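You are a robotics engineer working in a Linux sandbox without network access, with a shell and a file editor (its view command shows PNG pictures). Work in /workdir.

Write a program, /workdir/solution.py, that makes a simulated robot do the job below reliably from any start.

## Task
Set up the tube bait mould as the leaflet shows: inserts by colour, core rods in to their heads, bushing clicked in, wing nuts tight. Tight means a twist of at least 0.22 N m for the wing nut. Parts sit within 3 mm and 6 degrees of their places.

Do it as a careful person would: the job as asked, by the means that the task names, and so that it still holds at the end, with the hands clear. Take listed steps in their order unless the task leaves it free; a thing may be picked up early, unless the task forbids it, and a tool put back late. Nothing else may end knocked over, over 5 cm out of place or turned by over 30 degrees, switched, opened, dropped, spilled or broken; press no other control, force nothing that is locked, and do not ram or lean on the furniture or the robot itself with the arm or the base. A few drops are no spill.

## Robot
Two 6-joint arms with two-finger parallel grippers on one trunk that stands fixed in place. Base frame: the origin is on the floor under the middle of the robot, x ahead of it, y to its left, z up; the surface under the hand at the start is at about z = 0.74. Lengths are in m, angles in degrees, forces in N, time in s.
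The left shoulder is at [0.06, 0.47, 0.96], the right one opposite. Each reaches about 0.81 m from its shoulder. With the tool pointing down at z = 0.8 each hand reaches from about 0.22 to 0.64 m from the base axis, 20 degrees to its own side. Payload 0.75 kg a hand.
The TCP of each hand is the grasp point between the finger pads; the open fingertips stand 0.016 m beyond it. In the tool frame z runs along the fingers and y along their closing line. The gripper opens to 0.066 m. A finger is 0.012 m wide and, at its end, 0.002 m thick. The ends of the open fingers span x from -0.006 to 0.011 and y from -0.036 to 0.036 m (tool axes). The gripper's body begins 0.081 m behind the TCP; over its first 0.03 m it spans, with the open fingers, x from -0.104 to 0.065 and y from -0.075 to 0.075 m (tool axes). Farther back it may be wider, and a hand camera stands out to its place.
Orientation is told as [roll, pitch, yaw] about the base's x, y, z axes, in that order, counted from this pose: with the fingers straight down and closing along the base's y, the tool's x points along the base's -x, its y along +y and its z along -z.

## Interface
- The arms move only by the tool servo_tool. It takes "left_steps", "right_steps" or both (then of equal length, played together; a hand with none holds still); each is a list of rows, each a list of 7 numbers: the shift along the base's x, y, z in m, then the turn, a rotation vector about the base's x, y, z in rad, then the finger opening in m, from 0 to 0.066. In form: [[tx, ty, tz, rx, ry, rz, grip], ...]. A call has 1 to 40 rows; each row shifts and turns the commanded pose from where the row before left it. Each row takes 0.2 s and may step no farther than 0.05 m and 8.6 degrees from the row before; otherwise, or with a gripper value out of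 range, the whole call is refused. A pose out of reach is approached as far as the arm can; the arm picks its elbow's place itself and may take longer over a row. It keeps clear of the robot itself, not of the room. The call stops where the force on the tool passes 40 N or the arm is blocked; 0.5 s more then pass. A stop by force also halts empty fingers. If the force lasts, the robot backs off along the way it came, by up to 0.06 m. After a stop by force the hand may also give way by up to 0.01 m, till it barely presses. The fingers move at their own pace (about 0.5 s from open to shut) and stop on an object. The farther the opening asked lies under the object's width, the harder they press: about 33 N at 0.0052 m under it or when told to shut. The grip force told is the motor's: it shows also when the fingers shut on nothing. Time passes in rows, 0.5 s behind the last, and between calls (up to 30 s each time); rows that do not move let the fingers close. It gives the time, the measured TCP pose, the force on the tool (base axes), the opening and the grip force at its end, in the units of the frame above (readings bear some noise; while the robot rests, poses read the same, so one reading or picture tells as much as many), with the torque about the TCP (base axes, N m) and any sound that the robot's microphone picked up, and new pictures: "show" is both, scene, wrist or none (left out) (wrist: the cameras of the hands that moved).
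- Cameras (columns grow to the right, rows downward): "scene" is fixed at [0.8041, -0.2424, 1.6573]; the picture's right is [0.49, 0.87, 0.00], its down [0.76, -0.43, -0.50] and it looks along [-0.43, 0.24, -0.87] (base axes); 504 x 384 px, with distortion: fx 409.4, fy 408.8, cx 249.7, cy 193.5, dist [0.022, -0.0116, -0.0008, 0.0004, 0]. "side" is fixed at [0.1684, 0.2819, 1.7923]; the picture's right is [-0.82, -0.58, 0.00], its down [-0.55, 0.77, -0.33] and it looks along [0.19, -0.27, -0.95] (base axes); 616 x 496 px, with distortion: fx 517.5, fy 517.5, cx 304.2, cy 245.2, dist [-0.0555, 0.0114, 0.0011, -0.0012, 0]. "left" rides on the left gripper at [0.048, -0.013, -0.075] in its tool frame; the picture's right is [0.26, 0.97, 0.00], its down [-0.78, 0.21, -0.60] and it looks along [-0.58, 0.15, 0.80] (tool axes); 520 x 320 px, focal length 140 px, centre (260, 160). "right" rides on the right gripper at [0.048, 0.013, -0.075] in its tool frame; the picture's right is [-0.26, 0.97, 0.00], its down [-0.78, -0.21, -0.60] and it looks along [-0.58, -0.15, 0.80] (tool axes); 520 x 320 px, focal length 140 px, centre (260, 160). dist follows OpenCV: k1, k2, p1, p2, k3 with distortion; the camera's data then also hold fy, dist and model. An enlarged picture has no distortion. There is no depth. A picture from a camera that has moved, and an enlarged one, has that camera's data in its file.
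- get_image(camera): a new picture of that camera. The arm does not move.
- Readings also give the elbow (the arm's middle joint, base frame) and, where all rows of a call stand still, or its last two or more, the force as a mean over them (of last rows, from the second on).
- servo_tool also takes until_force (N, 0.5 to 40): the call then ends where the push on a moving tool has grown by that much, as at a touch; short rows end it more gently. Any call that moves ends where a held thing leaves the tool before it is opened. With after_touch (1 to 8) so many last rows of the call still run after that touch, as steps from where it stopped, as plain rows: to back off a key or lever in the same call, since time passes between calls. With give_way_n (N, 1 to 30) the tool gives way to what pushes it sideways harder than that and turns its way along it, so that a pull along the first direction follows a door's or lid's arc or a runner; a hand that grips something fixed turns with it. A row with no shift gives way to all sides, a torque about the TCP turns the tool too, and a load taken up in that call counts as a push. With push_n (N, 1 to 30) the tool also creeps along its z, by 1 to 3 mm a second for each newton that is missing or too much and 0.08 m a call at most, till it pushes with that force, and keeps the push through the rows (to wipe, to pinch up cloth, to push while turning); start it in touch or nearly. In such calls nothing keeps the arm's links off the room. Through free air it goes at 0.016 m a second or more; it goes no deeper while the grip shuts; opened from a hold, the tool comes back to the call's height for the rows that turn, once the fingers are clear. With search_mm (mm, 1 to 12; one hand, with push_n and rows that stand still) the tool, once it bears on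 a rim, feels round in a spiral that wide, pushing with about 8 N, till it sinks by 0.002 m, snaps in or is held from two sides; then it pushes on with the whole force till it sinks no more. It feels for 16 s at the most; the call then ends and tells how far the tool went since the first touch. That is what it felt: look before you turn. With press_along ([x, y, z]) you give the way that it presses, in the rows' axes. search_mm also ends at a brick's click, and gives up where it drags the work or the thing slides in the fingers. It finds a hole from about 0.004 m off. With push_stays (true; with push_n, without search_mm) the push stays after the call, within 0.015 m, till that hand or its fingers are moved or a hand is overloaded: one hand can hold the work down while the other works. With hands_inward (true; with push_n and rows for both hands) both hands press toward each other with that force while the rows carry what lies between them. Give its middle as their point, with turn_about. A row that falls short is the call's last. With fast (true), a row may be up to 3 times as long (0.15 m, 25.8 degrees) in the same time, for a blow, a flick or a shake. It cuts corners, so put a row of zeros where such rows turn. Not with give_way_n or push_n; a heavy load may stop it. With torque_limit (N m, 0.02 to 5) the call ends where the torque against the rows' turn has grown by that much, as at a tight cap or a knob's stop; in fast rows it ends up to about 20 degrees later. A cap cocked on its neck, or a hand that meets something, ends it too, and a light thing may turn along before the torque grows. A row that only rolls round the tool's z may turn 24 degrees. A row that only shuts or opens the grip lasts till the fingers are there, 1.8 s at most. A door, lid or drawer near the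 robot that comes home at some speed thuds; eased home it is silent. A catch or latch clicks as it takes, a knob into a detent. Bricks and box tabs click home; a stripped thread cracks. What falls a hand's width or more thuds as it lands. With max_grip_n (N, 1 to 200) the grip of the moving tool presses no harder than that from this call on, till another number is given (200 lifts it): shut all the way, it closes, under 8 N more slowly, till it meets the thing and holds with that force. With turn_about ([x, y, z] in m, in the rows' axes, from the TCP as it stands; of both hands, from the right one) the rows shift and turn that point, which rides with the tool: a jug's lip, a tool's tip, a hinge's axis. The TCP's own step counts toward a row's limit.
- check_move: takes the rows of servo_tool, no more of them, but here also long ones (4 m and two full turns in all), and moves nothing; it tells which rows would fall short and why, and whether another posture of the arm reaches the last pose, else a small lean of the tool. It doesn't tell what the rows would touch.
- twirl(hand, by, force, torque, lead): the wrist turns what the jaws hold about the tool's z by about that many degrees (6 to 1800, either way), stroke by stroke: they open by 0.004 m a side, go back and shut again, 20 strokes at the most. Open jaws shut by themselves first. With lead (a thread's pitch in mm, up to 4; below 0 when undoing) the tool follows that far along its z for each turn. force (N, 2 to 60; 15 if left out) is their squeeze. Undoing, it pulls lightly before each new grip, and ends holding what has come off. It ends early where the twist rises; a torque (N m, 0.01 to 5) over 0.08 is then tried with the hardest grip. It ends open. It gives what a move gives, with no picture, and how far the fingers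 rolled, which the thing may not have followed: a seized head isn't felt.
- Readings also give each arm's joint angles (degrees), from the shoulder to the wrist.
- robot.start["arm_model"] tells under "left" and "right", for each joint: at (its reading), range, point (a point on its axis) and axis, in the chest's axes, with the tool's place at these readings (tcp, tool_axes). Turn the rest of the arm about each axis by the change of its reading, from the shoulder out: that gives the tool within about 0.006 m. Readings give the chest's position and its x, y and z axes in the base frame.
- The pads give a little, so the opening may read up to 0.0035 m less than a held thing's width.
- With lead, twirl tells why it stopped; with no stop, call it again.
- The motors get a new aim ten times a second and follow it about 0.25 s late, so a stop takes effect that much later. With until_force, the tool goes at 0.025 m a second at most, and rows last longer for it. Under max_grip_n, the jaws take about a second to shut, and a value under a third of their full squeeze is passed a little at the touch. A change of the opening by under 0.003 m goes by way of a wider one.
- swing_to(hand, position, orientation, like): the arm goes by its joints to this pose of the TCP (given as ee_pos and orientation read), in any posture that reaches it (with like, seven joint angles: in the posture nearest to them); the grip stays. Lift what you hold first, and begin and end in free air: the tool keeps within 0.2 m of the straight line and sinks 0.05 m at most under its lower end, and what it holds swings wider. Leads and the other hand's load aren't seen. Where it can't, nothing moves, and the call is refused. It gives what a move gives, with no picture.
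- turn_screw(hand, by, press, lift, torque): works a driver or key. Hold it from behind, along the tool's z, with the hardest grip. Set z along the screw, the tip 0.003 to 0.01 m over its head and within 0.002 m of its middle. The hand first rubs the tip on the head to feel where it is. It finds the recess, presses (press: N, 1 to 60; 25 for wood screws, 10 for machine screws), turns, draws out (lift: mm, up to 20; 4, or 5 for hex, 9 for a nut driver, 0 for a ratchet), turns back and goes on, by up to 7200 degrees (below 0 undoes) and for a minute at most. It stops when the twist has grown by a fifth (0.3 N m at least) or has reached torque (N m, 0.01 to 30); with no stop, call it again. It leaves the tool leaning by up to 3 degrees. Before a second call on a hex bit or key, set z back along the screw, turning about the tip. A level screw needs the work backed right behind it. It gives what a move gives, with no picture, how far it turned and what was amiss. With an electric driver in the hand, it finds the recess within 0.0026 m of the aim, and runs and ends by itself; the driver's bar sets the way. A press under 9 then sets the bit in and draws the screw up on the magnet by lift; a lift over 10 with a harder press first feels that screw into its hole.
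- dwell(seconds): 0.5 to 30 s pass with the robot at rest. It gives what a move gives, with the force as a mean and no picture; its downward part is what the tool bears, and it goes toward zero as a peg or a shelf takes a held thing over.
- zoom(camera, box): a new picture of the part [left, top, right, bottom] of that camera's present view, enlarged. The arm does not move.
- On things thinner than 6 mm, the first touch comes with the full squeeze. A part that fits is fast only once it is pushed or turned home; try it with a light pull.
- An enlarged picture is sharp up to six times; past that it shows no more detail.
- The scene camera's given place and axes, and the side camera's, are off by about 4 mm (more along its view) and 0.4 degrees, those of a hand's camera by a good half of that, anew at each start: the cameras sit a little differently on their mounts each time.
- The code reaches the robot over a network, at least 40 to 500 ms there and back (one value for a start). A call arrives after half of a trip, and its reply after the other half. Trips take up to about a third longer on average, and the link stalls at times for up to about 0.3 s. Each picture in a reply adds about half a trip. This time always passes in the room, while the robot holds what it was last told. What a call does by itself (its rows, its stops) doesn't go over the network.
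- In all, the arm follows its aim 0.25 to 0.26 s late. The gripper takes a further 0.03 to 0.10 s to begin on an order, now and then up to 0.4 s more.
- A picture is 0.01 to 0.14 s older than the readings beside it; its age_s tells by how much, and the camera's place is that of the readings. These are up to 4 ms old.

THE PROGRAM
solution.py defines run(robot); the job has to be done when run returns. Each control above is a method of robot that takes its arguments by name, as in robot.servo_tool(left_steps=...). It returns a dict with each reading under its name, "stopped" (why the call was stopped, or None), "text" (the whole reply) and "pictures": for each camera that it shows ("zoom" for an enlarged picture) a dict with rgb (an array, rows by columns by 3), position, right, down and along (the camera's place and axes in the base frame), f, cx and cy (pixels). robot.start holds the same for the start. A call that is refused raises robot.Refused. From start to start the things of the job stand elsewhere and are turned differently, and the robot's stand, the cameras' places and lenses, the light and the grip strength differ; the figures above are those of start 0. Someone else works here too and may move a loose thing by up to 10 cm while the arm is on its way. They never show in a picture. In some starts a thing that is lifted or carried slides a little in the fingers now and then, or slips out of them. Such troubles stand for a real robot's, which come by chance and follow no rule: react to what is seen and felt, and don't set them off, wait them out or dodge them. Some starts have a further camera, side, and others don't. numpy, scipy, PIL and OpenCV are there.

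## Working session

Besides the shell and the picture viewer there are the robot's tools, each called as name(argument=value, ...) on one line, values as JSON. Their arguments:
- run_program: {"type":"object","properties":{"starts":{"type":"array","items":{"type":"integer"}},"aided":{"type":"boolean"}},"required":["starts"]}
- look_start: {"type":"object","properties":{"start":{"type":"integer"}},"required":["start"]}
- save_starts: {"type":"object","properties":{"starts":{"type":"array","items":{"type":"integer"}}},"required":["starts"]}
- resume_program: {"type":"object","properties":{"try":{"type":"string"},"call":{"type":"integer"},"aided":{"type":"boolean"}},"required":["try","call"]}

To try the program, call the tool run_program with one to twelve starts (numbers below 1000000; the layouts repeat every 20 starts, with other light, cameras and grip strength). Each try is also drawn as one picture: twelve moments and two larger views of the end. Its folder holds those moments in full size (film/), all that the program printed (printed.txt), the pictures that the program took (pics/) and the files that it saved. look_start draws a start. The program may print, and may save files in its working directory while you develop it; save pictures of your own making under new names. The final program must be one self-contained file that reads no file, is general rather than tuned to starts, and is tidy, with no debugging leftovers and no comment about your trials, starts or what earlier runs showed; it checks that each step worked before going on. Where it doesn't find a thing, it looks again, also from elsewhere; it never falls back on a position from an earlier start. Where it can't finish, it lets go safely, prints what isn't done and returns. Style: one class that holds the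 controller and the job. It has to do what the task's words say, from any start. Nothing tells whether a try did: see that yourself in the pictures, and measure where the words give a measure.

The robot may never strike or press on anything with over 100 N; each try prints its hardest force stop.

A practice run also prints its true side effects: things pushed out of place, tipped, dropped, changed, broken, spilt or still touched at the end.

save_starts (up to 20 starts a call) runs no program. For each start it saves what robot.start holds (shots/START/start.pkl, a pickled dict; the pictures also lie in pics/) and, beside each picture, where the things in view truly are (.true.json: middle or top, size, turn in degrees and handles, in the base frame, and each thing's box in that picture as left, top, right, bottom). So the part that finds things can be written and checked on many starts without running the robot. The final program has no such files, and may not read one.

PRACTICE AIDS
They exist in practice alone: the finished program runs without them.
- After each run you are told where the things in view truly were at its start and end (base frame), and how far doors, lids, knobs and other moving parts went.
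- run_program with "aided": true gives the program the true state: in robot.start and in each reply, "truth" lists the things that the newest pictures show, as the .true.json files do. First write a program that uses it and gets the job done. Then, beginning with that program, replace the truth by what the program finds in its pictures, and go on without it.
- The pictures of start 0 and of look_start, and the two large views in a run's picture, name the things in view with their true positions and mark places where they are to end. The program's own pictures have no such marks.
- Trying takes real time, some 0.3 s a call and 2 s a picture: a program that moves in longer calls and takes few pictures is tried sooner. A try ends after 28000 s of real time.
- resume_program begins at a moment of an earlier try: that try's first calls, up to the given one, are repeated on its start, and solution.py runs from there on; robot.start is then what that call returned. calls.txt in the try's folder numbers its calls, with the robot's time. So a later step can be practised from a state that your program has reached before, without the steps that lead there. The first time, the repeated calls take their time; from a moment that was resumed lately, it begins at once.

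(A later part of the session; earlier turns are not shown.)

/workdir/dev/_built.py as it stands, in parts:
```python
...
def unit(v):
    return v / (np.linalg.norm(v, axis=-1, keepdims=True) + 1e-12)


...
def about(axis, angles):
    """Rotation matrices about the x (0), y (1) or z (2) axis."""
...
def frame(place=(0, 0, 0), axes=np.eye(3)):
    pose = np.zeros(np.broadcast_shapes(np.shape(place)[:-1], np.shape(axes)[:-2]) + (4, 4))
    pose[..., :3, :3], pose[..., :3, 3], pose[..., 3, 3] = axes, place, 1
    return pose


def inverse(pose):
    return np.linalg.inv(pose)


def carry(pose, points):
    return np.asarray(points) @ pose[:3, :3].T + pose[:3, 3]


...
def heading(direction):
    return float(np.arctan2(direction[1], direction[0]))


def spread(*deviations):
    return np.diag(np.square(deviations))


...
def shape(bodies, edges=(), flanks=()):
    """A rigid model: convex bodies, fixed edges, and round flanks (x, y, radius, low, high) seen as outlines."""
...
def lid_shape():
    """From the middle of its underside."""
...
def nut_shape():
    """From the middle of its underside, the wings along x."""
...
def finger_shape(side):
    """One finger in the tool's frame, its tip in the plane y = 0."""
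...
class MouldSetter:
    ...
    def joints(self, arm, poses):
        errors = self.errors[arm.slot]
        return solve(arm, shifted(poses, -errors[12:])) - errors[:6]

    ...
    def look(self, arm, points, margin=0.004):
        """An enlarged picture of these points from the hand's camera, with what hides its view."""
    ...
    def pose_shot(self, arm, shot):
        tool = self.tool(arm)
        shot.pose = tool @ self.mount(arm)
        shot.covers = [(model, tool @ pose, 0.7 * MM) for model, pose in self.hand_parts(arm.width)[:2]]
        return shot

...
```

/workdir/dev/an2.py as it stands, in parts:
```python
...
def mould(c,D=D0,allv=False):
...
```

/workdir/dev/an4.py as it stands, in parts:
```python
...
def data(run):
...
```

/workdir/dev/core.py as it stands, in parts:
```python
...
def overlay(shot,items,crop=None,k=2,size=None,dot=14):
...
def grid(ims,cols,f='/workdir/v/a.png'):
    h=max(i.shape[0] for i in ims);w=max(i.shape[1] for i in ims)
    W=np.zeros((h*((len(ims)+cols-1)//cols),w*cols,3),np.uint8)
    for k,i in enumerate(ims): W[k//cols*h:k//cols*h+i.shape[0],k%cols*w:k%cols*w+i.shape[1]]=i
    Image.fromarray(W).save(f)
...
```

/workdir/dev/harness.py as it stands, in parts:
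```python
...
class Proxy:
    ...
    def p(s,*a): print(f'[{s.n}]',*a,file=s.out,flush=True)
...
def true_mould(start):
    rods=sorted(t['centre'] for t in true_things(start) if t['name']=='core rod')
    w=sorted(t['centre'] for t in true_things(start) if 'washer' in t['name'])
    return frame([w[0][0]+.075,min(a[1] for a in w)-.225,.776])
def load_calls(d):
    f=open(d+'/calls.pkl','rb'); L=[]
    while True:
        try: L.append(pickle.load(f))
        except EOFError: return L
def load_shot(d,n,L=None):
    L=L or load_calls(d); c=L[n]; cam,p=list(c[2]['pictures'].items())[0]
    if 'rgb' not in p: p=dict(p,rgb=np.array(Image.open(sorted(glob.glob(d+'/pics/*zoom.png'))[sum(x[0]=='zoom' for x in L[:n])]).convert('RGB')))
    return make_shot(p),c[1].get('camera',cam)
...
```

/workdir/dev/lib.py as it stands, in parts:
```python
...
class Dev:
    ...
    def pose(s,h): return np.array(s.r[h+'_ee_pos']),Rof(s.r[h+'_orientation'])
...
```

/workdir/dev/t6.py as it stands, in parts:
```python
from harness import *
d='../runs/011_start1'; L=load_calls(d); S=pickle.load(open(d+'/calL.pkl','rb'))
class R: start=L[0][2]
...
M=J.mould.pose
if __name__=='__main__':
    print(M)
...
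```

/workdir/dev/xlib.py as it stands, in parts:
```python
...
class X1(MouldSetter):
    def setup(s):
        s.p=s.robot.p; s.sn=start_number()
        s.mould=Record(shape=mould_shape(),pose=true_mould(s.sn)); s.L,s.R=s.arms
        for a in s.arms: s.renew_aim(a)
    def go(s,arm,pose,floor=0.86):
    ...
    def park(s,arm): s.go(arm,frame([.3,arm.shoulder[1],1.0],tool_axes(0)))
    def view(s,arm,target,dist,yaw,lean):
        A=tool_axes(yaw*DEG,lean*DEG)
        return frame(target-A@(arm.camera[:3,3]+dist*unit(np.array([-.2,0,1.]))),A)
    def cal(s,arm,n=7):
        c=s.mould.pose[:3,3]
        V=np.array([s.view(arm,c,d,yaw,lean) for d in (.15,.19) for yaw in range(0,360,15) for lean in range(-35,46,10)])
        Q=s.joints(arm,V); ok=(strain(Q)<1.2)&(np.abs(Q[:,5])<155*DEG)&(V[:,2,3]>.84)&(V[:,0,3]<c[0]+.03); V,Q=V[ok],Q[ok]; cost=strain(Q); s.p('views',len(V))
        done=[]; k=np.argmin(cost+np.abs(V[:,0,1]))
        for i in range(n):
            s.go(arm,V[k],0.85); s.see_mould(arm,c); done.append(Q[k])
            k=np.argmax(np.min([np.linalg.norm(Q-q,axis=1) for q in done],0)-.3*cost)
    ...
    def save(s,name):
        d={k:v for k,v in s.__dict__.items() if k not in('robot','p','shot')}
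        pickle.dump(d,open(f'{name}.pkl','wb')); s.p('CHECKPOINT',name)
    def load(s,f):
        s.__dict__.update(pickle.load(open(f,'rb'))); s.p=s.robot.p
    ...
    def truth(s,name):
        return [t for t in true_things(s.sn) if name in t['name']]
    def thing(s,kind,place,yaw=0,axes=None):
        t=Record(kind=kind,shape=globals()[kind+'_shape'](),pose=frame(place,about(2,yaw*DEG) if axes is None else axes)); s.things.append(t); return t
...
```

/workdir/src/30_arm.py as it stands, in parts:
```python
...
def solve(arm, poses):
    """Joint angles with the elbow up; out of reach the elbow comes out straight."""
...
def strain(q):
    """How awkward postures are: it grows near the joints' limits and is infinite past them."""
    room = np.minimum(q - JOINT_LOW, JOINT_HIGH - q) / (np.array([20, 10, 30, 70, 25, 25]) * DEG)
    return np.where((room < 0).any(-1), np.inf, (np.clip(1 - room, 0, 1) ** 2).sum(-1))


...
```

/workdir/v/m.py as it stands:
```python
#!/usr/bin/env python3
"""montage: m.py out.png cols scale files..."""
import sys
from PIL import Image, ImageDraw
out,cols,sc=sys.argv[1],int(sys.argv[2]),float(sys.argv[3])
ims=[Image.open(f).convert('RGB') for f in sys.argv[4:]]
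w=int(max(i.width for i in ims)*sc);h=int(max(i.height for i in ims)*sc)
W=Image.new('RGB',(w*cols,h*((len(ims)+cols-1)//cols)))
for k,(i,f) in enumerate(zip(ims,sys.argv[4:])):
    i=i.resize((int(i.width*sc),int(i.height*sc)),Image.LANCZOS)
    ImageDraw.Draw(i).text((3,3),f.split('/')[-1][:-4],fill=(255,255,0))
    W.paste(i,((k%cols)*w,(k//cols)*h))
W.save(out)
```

```bash
cd /workdir; for d in 1 21; do grep -av -e '] go' -e '] cal' -e get_image runs/014_start$d/log.txt | cut -c1-170; echo; done; python v/m.py v/a.png 4 0.75 runs/014_start1/0*.png
```

```text
[3] views 122
[18] find lid [-0.2  0.4 -0.9]mm [-0.09  0.13 -0.27]deg 0.67 356 [489.  289.8 762.9]
[21] settle [0.4 0.8 0.5]mm [0.11 0.3  0.17]deg
[22] grab lid width 27.4 F 32.7 [ 0.76 -0.92  4.09] [0.8 1.3 0.8]mm [0.31 0.23 0.22]deg
[24] up [-0.9 -0.7 -0.3]mm [-0.05  0.32 -0.03]deg
[25] inhand lid [-0.5 -0.4 -3.1]mm [ 1.74 -0.98  0.03]deg 0.68 219 held [11.9  2.  38.9] axis [-0.016 -0.036  0.999] w 27.4
[27] cover 350 None
[28] inhand lid [-0.4 -0.2  0.1]mm [ 0.16  0.26 -0.21]deg 0.69 221 held [12.2  1.5 38.7] axis [-0.001 -0.004  1.   ] w 27.4
[30] cover 255 None
[31] inhand lid [-0.2  0.1  0.2]mm [-0.18 -0.32 -0.04]deg 0.69 220 held [12.1  1.5 38.5] axis [-0.01   0.009  1.   ] w 27.4
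[31] CHECKPOINT lidover
[32] settle [-0.9  0.8 -3.1]mm [0.33 0.3  0.1 ]deg
[33] settle [-0.5  0.3 -0.1]mm [ 0.05  0.02 -0.2 ]deg
[34] press 22 rel [ 1.2 -0.9 23.4] F [-0.9  1.  -2.1] w 27.4 None
[35] press 18 rel [ 1.1 -0.8 21. ] F [-2.9  1.9 -0.1] w 27.4 None
[36] press 14 rel [ 1.5 -0.9 20.6] F [-0.3  1.1  7.9] w 27.4 None
[37] press 10 rel [ 2.5 -1.2 20.2] F [-1.9  2.1 10.5] w 27.4 None
[38] press 5 rel [ 4.6 -1.6 19.5] F [-5.5  8.6 13.5] w 27.5 None
[39] press 0 rel [ 5.7 -1.5 19.1] F [-5.5  8.4 15.8] w 27.5 None
[40] press -4 rel [ 8.6 -1.7 17.6] F [-6.3  8.9 15.4] w 27.8 None
[41] press -8 rel [10.4 -0.2 11.9] F [-13.3  16.7  15.4] w 27.9 None
[42] inhand lid [-0.2  1.8  2.8]mm [-3.97  5.49  2.31]deg 0.70 209 held [13.3 -2.1 35. ] axis [0.079 0.098 0.992] w 27.9
[43] TRUE tube mould lid [0.444, 0.002, 0.813] -85.0 9 [0.777, 0.85]
[46] lift [ 2.1 -0.5 -4.6] 49.8
[47] TRUE tube mould lid [0.444, 0.003, 0.812] -85.0 8 [0.776, 0.847]
[47] CHECKPOINT lidon
[49] find washer [ 0.1 -0.3 -0.6]mm [0. 0. 0.]deg 0.64 71 [364.1 224.5 761.7]
[53] settle [ 0.2 -0.5  1.7]mm [-0.33 -0.44  0.19]deg
[54] settle [-0.1  0.1  0.3]mm [0.11 0.12 0.19]deg
[55] grab washer width 22.8 F 33.1 [ 5.86 -4.67 -1.29] [ 0.3 -0.1 -0.5]mm [0.26 0.25 0.19]deg
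[56] lift [ 1.4 -0.7 -5.3] 22.8
[57] inhand washer [-0.2  0.2  0. ]mm [-1.28 -0.13 -0.  ]deg 0.65 75 held [ 2.3 -0.1 13.4] axis [-0.008  0.026  1.   ] w 22.8
[60] inhand washer [-0.1 -0.   0.1]mm [-0.09  0.08  0.  ]deg 0.65 75 held [ 2.4 -0.2 13.4] axis [-0.001  0.004  1.   ] w 22.8
[60] CHECKPOINT washer
[61] settle [-0.   0.4  0.3]mm [0.29 0.09 0.17]deg
[62] press 10 rel [ 0.9 83.9 24.5] F [-1.3  1.9  1.5] w 22.8 None
[63] press 6 rel [-0.  84.7 20.9] F [ 0.9 -2.1  1.8] w 22.8 None
[64] press 3 rel [-0.3 84.7 19.3] F [-2.5  3.   5.1] w 22.8 None
[65] press 0 rel [ 0.1 84.7 18.5] F [-3.5  4.   7.5] w 22.8 None
[66] press -3 rel [ 0.4 84.6 18. ] F [-5.1  5.8 11.7] w 22.8 None
[68] lift [ 2.4 -3.1 -4. ] 39.6
[69] TRUE clamp washer [0.436, 0.085, 0.794] -91.0 8 [0.79, 0.799]
[69] TRUE clamp washer [0.36, 0.275, 0.761] -90.0 0 [0.759, 0.764]
[71] find nut [-0.7 -0.5  5.3]mm [-0.04  0.01 -0.42]deg 0.58 184 [363.7 334.3 763.1]
[75] settle [-0.4 -0.6  0.9]mm [-0.03 -0.2   0.43]deg
[76] settle [-0.9 -0.6  0.2]mm [-0.01  0.1  -0.07]deg
[77] settle [-0.4  0.2 -1.1]mm [-0.01  0.2  -0.17]deg
[78] grab nut width 0.0 F 25.5 [ 2.75 -1.08 -2.65] [-0.7  1.5 -3.5]mm [ 0.1   0.5  -0.17]deg
[79] lift [ 1.3 -0.3 -5.5] 0.0
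[80] inhand nut [ 0.3 -3.2  0.1]mm [ 3.16 -0.22  4.02]deg 0.43 53 held [ 3.1 -0.7 22.3] axis [-0.002 -0.055  0.999] w 0.0
[83] inhand nut [-0.4  1.5  0. ]mm [ 0.03  0.18 -0.45]deg 0.41 58 held [ 3.7  0.8 22.2] axis [0. 0. 1.] w 0.0
[84] settle [-0.3 -1.   1.6]mm [-0.17 -0.25  0.19]deg
[85] settle [-0.4 -0.8  1.8]mm [-0.16 -0.15  0.09]deg
[86] settle [-0.4 -0.7  1.6]mm [-0.16 -0.15  0.09]deg
[87] settle [-0.4 -0.6  1.3]mm [-0.16 -0.15  0.09]deg
[87] CHECKPOINT nut
[88] press -1 rel [-0.3 84.2 24.5] F [-0.8  1.5  2.2] w 0.0 None
[89] press -3 rel [-0.3 84.5 22.1] F [-6.1  5.7  2.3] w 0.0 None
[90] press -5 rel [-0.4 84.5 19.9] F [-3.3  2.   2.3] w 0.0 None
[91] press -7 rel [-1.1 85.  17.7] F [-1.7  1.6  3.5] w 0.0 None
[92] inhand nut [ 0.3 -0.4  0.1]mm [-0.17 -0.03  0.02]deg 0.23 54 held [ 3.3  0.4 22.1] axis [0.001 0.    1.   ] w 0.0
[92] CHECKPOINT nuton

[3] views 128
[16] CHECKPOINT cal
[18] find insert [ 0.2 -0.3 -1.5]mm [-0.04  0.03 -0.42]deg 0.45 118 [ 357.5 -225.2  759. ]
[22] settle [ 1.3 -0.3  0.2]mm [-0.13  0.02 -0.14]deg
[23] settle [1.8 0.4 1.9]mm [ 0.16 -0.28 -0.14]deg
[24] settle [ 0.3 -0.4 -0.7]mm [ 0.15  0.08 -0.24]deg
[25] grab insert width 18.9 F 22.2 [ 0.79  0.62 -1.98] [-2.   0.3 -2.2]mm [0.03 0.27 0.06]deg
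[26] lift [ 1.7  1.5 -3.6] 18.9
[27] inhand insert [ 2.7 -0.6 -1.2]mm [ 0.21 -0.56  0.01]deg 0.66 144 held [ 2.2 -0.8 22.5] axis [-0.01  -0.007  1.   ] w 18.9
[29] cover 251 [ 0.4 -0.3 -0.2]mm [-0.13 -0.13 -0.09]deg
[30] inhand insert [-0.1  0.   0.3]mm [-0.02 -0.2   0.18]deg 0.62 144 held [ 2.2 -0.8 22.1] axis [-0.003 -0.006  1.   ] w 18.9
[31] settle [-0.7 -0.   0.6]mm [0.13 0.17 0.05]deg
[32] settle [ 0.1 -0.4  1.3]mm [ 0.04 -0.04 -0.05]deg
[33] settle [ 0.3 -0.2  1.2]mm [ 0.15 -0.13 -0.06]deg
[34] settle [ 0.2 -0.2  0.9]mm [ 0.05 -0.14 -0.05]deg
[34] CHECKPOINT purple
[35] press -1 rel [-27.  -55.6   7.6] F [1.5 1.9 2.6] w 18.9 None
[36] press -3 rel [-26.9 -56.2   5.7] F [-7.2 -8.6  0.3] w 18.9 None
[37] press -5 rel [-26.2 -56.6   3.5] F [-3.8 -4.3  1.3] w 18.9 None
[38] press -7 rel [-26.2 -56.6   3.4] F [-1.8 -2.8  2.5] w 18.9 None
[39] press -9 rel [-25.6 -56.    1.3] F [ 1.3 -1.5  2. ] w 18.9 None
[40] press -11 rel [-26.3 -56.6  -2.5] F [-1.3 -3.5  1.9] w 18.9 None
[41] press -13 rel [-26.3 -56.5  -3.1] F [-7.2 -8.6  0.6] w 18.9 None
[42] inhand insert [ 0.  0. -0.]mm [-0.04 -0.08  0.07]deg 0.57 142 held [ 2.2 -0.8 22.1] axis [-0.     0.001  1.   ] w 18.9
[43] TRUE purple skirt insert [0.408, -0.056, 0.776] 90.0 1 [0.767, 0.784]
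[45] lift [ 1.1  0.3 -4.8] 24.9
[46] TRUE purple skirt insert [0.408, -0.056, 0.775] 90.0 0 [0.767, 0.783]
[49] find insert [ 0.4  0.1 -0.8]mm [-0.01  0.02 -1.73]deg 0.46 119 [ 313.8 -306.8  759.7]
[53] settle [0.4 0.  0.5]mm [ 0.31 -0.34 -0.07]deg
[54] grab insert width 19.1 F 22.0 [1.86 1.83 3.85] [0.6 0.3 1. ]mm [ 0.19 -0.28 -0.26]deg
[55] lift [-0.3  0.  -5.5] 19.1
[56] inhand insert [ 1.3 -0.5 -1.8]mm [ 0.72 -0.1   0.24]deg 0.70 148 held [ 0.6 -0.6 19.9] axis [-0.006 -0.015  1.   ] w 19.1
[59] cover 265 [-0.2 -0.2 -0.2]mm [-0.11 -0.01 -0.04]deg
[60] inhand insert [ 0.1 -0.  -0.3]mm [-0.31 -0.2   0.23]deg 0.62 157 held [ 0.4 -0.7 20.2] axis [-0.002  0.002  1.   ] w 19.1
[61] settle [1.6 0.3 1.6]mm [ 0.1  -0.31 -0.32]deg
[62] settle [ 0.4 -1.3 -0.5]mm [-0.12 -0.13 -0.01]deg
[63] settle [0.3 1.1 1.7]mm [ 0.1  -0.31 -0.02]deg
[64] settle [-0.2  1.4  1.7]mm [ 0.09 -0.21 -0.02]deg
[64] CHECKPOINT blue
[65] press -1 rel [-26.  -28.1   4.7] F [4.1 5.8 0.7] w 19.1 None
[66] press -3 rel [-26.5 -28.5   4.7] F [-5.9 -6.8 -0.8] w 19.1 None
[67] press -5 rel [-26.3 -28.7   3.6] F [ -8.1 -10.3   1.7] w 19.1 None
[68] press -7 rel [-26.5 -28.7  -0.3] F [-6.2 -6.7  0.9] w 19.1 None
[69] press -9 rel [-26.5 -28.7  -0.8] F [ -7.9 -10.1   0.9] w 19.1 None
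[70] press -11 rel [-26.  -28.3  -2.3] F [-7.8 -9.2  0.7] w 19.1 None
[71] press -13 rel [-25.8 -27.9  -3.4] F [-3.9 -4.4  6.8] w 19.1 None
[72] inhand insert [ 0.2 -0.  -0.3]mm [ 0.04 -0.15  0.1 ]deg 0.53 157 held [ 0.2 -0.7 20.5] axis [-0.006 -0.002  1.   ] w 19.1
[73] TRUE blue skirt insert [0.408, -0.028, 0.775] 90.0 0 [0.767, 0.783]
[75] lift [ 0.6  0.2 -3.7] 25.2
[76] TRUE blue skirt insert [0.408, -0.028, 0.775] 90.0 0 [0.767, 0.783]
```

View /workdir/v/a.png

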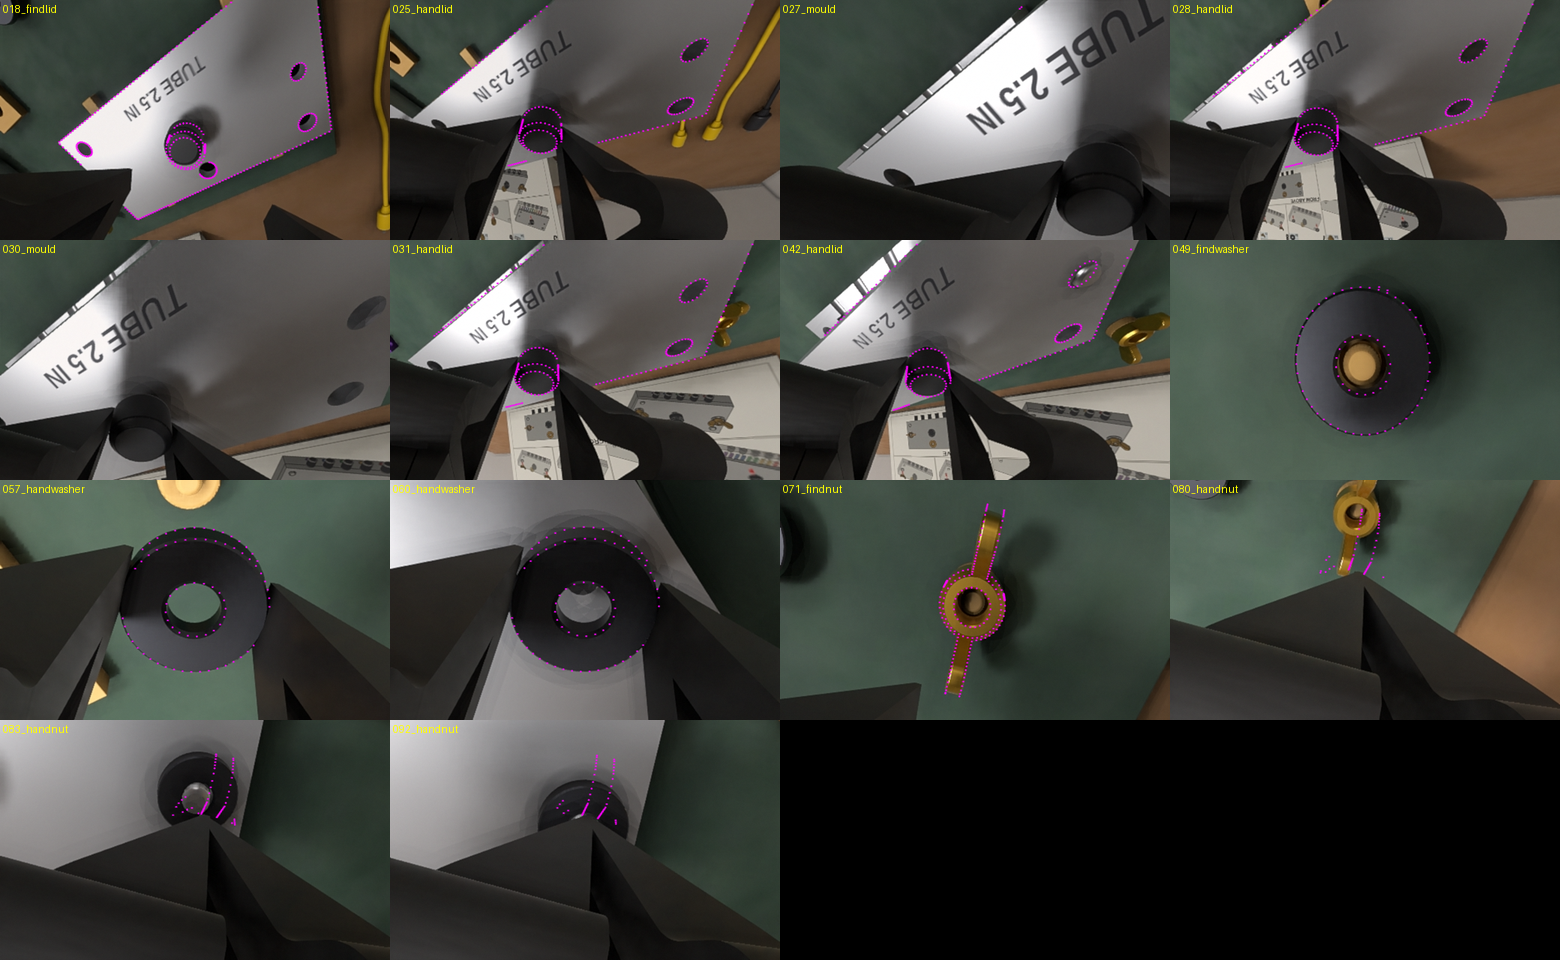

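```bash
cd /workdir/dev; cat > t9.py <<'EOF'
from xlib import *
d='/workdir/runs/011_start1'; L=load_calls(d)
J=X1.__new__(X1); J.__dict__.update(pickle.load(open(d+'/calL.pkl','rb'))); a=J.arms[0]; J.finger_shapes=[finger_shape(s) for s in(-1,1)]
ims=[]
for tag,model,P in (('nut',nut_shape(),[-.075,.335,-.019]),('knob',lid_shape(),[.05,.29,-.013])):
    S=[]
    for l in open(d+'/log.txt'):
        if 'shot '+tag in l:
            shot,_=load_shot(d,int(l[1:l.index(']')]),L); a.q=solve(a,shot.pose@inverse(a.camera)); S.append(J.pose_shot(a,shot))
    P=J.mould.pose@frame(P)
    f=fit(S,model,P,spread(*[4*MM]*3,*[2*DEG]*3),widths=(14,10,7,5,4,3,2,1.4,1,.7,.7)); print(tag,tw(f.twist),f.score)
    for s in S:
        g=fit([s],model,f.pose,spread(*[4*MM]*3,*[2*DEG]*3)); print('   ',tw(g.twist),'along ray',mm(g.twist[:3]@unit(f.pose[:3,3]-s.pose[:3,3])),round(g.score,2))
        if tag=='nut': ims.append(overlay(s,[(model,f.pose)],crop=390,k=3))
grid(ims,4)
EOF
python t9.py
```

```text
nut [ 0.1 -0.4  0.3]mm [-0.38  0.02 -0.09]deg 0.5105247869313676
    [-2.3  0.1  5.5]mm [-0.59  0.88  0.34]deg along ray -5.9 0.6
    [-3.8  0.2  3.2]mm [0.45 0.11 0.3 ]deg along ray -5.0 0.76
    [ 0.1 -0.3  0.4]mm [-0.01 -0.57 -0.01]deg along ray -0.4 0.6
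    [-0.2  0.6  0.6]mm [ 0.38 -0.22 -0.29]deg along ray -0.8 0.64
    [-0.3  1.1  1.1]mm [0.11 0.01 0.25]deg along ray -1.6 0.58
    [-0.4 -0.3  0.6]mm [-0.19  0.22  0.34]deg along ray -0.7 0.52
    [-1.1 -0.9  0.9]mm [ 0.31 -0.3   0.13]deg along ray -1.6 0.62
knob [-1.2  0.  -1.3]mm [ 0.04 -1.53 -0.66]deg 0.4821128794100437
    [0.1 0.  0.8]mm [-0.35 -0.89 -0.18]deg along ray -0.8 0.61
    [ 0.5 -0.1 -0.5]mm [ 0.11 -0.3   0.53]deg along ray 0.7 0.66
    [ 0.6  0.6 -1.5]mm [-0.2  -1.88  0.47]deg along ray 1.7 0.6
    [ 0.7 -2.9 -2.1]mm [-1.35 -0.78  0.81]deg along ray 3.4 0.58
    [0.7 2.  1.5]mm [-0.2  -0.07  0.82]deg along ray -2.4 0.61
    [ 0.9 -1.3  0.9]mm [0.03 1.04 0.56]deg along ray -1.6 0.63
    [ 1.2  0.9 -1. ]mm [ 0.08 -0.22 -0.  ]deg along ray 1.8 0.6
```

View /workdir/v/a.png

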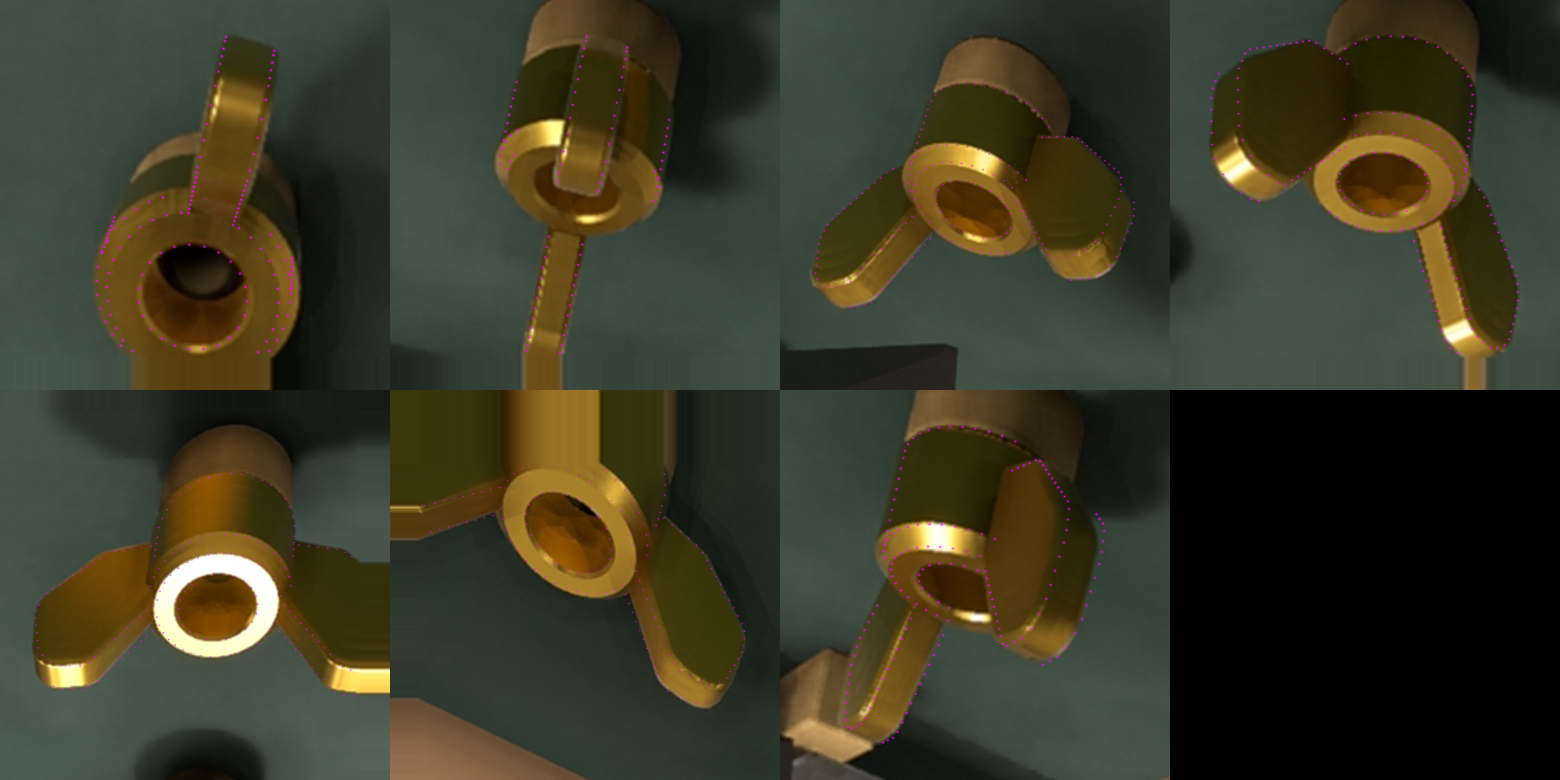

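```bash
cd /workdir; cat > dev/exp.py <<'EOF'
from xlib import *
def run(robot):
    J=X1(Proxy(robot)); J.setup(); p=J.p; L,R=J.arms
    a,b=(L,R) if J.sn==41 else (R,L)
    J.park(b); J.cal(a,8); M=J.mould.pose; off=M[:3,3]-true_mould(J.sn)[:3,3]; J.save('cal'); data=[]
    if a is L: T=[J.thing('lid',carry(M,[.05,.29,-.013])),J.thing('washer',carry(M,[-.075,.225,-.0145])),J.thing('nut',carry(M,[-.075,.335,-.0187])),J.thing('pin',off+[.312,.342,.766])]
    else:
        T=[J.thing('insert',t['centre']+off,t['yaw']+90) for t in J.truth('insert')]+[J.thing('bushing',off+[.425,-.132,.762]),J.thing('rod',off+[.475-.0255,-.228,.7655],axes=about(1,90*DEG))]
    for t in T:
        c=carry(t.pose,t.shape.middle); h=heading(c-a.shoulder)/DEG; S=[]
        for yaw,lean in ((0,0),(10,35),(70,25),(-70,25),(130,5),(-130,5))[:4 if t.kind=='insert' else 6]:
            v=J.view(a,c,.11 if t.kind!='lid' else .16,h+yaw,lean)
            if not np.isfinite(strain(J.joints(a,v))) or v[2,3]<.792: p('no',t.kind,yaw,lean); continue
            J.go(a,v,.84); s=J.look(a,carry(t.pose,t.shape.corners),.006); s.image=None; S.append(s)
        data.append((t.kind,t.pose,S))
    pickle.dump(data,open('views.pkl','wb'))
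EOF
```

```text
(no output)
```

run_program(starts=[41,61])

```text
start 41: the program ran to its end; ended at 253 s after 85 calls; force stops 0; side effects: none; picture: runs/015_start41/film.png
truly, at the start (base frame, m): guide pin middle [0.537, -0.005, 0.766], turned -33.0 degrees; guide pin middle [0.312, 0.342, 0.766], turned -63.0 degrees; red skirt insert middle [0.379, -0.276, 0.759], turned -136.0 degrees; core rod middle [0.475, -0.19, 0.765], turned -90.0 degrees; gold skirt insert middle [0.394, -0.371, 0.759], turned -54.0 degrees; core rod middle [0.475, -0.228, 0.765], turned -90.0 degrees; green skirt insert middle [0.276, -0.179, 0.759], turned -46.0 degrees; core rod middle [0.475, -0.266, 0.765], turned -90.0 degrees; blue skirt insert middle [0.31, -0.307, 0.759], turned 110.0 degrees; core rod middle [0.475, -0.304, 0.765], turned -90.0 degrees; purple skirt insert middle [0.354, -0.225, 0.759], turned 144.0 degrees; core rod middle [0.475, -0.342, 0.765], turned -90.0 degrees; tube mould lid middle [0.485, 0.29, 0.784], turned -90.0 degrees; clamp washer middle [0.36, 0.225, 0.761], turned -90.0 degrees; clamp washer middle [0.36, 0.275, 0.761], turned -90.0 degrees; sprue bushing middle [0.425, -0.132, 0.762], turned -101.0 degrees
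truly, at the end (base frame, m): guide pin middle [0.537, -0.005, 0.766], turned -33.0 degrees; guide pin middle [0.312, 0.342, 0.766], turned -63.0 degrees; red skirt insert middle [0.379, -0.276, 0.759], turned -136.0 degrees; core rod middle [0.475, -0.19, 0.765], turned -90.0 degrees; gold skirt insert middle [0.394, -0.371, 0.759], turned -54.0 degrees; core rod middle [0.475, -0.228, 0.765], turned -90.0 degrees; green skirt insert middle [0.276, -0.179, 0.759], turned -46.0 degrees; core rod middle [0.475, -0.266, 0.765], turned -90.0 degrees; blue skirt insert middle [0.31, -0.307, 0.759], turned 110.0 degrees; core rod middle [0.475, -0.304, 0.765], turned -90.0 degrees; purple skirt insert middle [0.354, -0.225, 0.759], turned 144.0 degrees; core rod middle [0.475, -0.342, 0.765], turned -90.0 degrees; tube mould lid middle [0.485, 0.29, 0.784], turned -90.0 degrees; clamp washer middle [0.36, 0.225, 0.761], turned -90.0 degrees; clamp washer middle [0.36, 0.275, 0.761], turned -90.0 degrees; sprue bushing middle [0.425, -0.132, 0.762], turned -101.0 degrees

start 61: the program ran to its end; ended at 327 s after 113 calls; force stops 0; side effects: none; picture: runs/015_start61/film.png
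truly, at the start (base frame, m): guide pin middle [0.537, -0.005, 0.766], turned -33.0 degrees; guide pin middle [0.312, 0.342, 0.766], turned -63.0 degrees; red skirt insert middle [0.379, -0.276, 0.759], turned -136.0 degrees; core rod middle [0.475, -0.19, 0.765], turned -90.0 degrees; gold skirt insert middle [0.394, -0.371, 0.759], turned -54.0 degrees; core rod middle [0.475, -0.228, 0.765], turned -90.0 degrees; green skirt insert middle [0.276, -0.179, 0.759], turned -46.0 degrees; core rod middle [0.475, -0.266, 0.765], turned -90.0 degrees; blue skirt insert middle [0.31, -0.307, 0.759], turned 110.0 degrees; core rod middle [0.475, -0.304, 0.765], turned -90.0 degrees; purple skirt insert middle [0.354, -0.225, 0.759], turned 144.0 degrees; core rod middle [0.475, -0.342, 0.765], turned -90.0 degrees; tube mould lid middle [0.485, 0.29, 0.784], turned -90.0 degrees; clamp washer middle [0.36, 0.225, 0.761], turned -90.0 degrees; clamp washer middle [0.36, 0.275, 0.761], turned -90.0 degrees; sprue bushing middle [0.425, -0.132, 0.762], turned -101.0 degrees
truly, at the end (base frame, m): guide pin middle [0.537, -0.005, 0.766], turned -33.0 degrees; guide pin middle [0.312, 0.342, 0.766], turned -63.0 degrees; red skirt insert middle [0.379, -0.276, 0.759], turned -136.0 degrees; core rod middle [0.475, -0.19, 0.765], turned -90.0 degrees; gold skirt insert middle [0.394, -0.371, 0.759], turned -54.0 degrees; core rod middle [0.475, -0.228, 0.765], turned -90.0 degrees; green skirt insert middle [0.276, -0.179, 0.759], turned -46.0 degrees; core rod middle [0.475, -0.266, 0.765], turned -90.0 degrees; blue skirt insert middle [0.31, -0.307, 0.759], turned 110.0 degrees; core rod middle [0.475, -0.304, 0.765], turned -90.0 degrees; purple skirt insert middle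 [0.354, -0.225, 0.759], turned 144.0 degrees; core rod middle [0.475, -0.342, 0.765], turned -90.0 degrees; tube mould lid middle [0.485, 0.29, 0.784], turned -90.0 degrees; clamp washer middle [0.36, 0.225, 0.761], turned -90.0 degrees; clamp washer middle [0.36, 0.275, 0.761], turned -90.0 degrees; sprue bushing middle [0.39, -0.169, 0.762], turned -109.0 degrees
```

```bash
cd /workdir/dev; cat > mv.py <<'EOF'
from xlib import *
def views():
    D=[]
    for st in (41,61):
        for kind,P,S in pickle.load(open(f'/workdir/runs/015_start{st}/views.pkl','rb')):
            for s in S: s.image=cv2.GaussianBlur(s.rgb.astype(np.float32),(0,0),.7)+30
            D.append((kind,P,S))
    return D
W=(14,10,7,5,4,3,2,1.4,1,.7,.7)
def report(kind,model,P,S):
    f=fit(S,model,P,spread(*[3*MM]*3,.3*DEG,.3*DEG,3*DEG),widths=W); b=[]
    for s in S:
        g=fit([s],model,f.pose,spread(*[4*MM]*3,*[2*DEG]*3)); b.append(g.twist[:3]@unit(carry(f.pose,model.middle)-s.pose[:3,3]))
    print(kind,len(S),tw(f.twist),round(f.score,2),'ray bias',mm(b)); return f.pose
if __name__=='__main__':
    ims={}
    for kind,P,S in views():
        model=globals()[kind+'_shape'](); P=report(kind,model,P,S)
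        ims.setdefault(kind,[]).extend(overlay(s,[(model,P)],crop=390,k=3,dot=22) for s in S)
    grid(ims['insert'][:2]+ims['insert'][4:6]+ims['insert'][8:10]+ims['insert'][13:15]+ims['pin'][:2]+ims['washer'][:2],4)
EOF
python mv.py
```

```text
lid 5 [-1.   0.7 -0.9]mm [-0.04  0.09 -0.2 ]deg 0.68 ray bias [ 0.1  4.4 -1.2 -0.9 -0.2]
washer 5 [-0.8 -0.5 -1.3]mm [ 0.09 -0.11 -0.  ]deg 0.58 ray bias [ 0.3 -0.8  0.1  0.3 -0.1]
nut 6 [-1.1 -0.2  0. ]mm [-0.2   0.21 -0.34]deg 0.44 ray bias [-5.2 -1.1  0.1 -0.   0.7 -4.9]
pin 5 [-0.1 -0.1 -1. ]mm [-0.04  0.18 -0.1 ]deg 0.51 ray bias [0.6 1.  1.3 0.6 1. ]
insert 4 [ 0.7 -0.1 -1.2]mm [ 0.17  0.01 -0.44]deg 0.52 ray bias [1.4 1.4 1.5 1.3]
insert 4 [ 1.2  0.3 -1.3]mm [ 0.22  0.15 -0.21]deg 0.49 ray bias [0.6 1.7 1.1 0.5]
insert 4 [ 0.7 -0.8 -2.1]mm [-0.02  0.06 -0.05]deg 0.4 ray bias [2.8 2.4 1.8 0.9]
insert 4 [ 1.  -0.2 -1.7]mm [ 0.12 -0.04 -0.02]deg 0.46 ray bias [ 1.9  1.7 -0.   1. ]
insert 3 [ 0.9 -0.3 -1.3]mm [ 0.1  -0.05 -0.34]deg 0.5 ray bias [3.8 1.5 1.1]
bushing 5 [-1.   1.7  1.7]mm [-0.   -0.01 -0.  ]deg 0.06 ray bias [-0.3  0.1  1.5  0.3 -0.6]
rod 5 [ 1.4  0.1 -0.8]mm [-0.   -0.16 -0.27]deg 0.63 ray bias [-1.1 -0.9 -0.7  0.5  0.8]
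```

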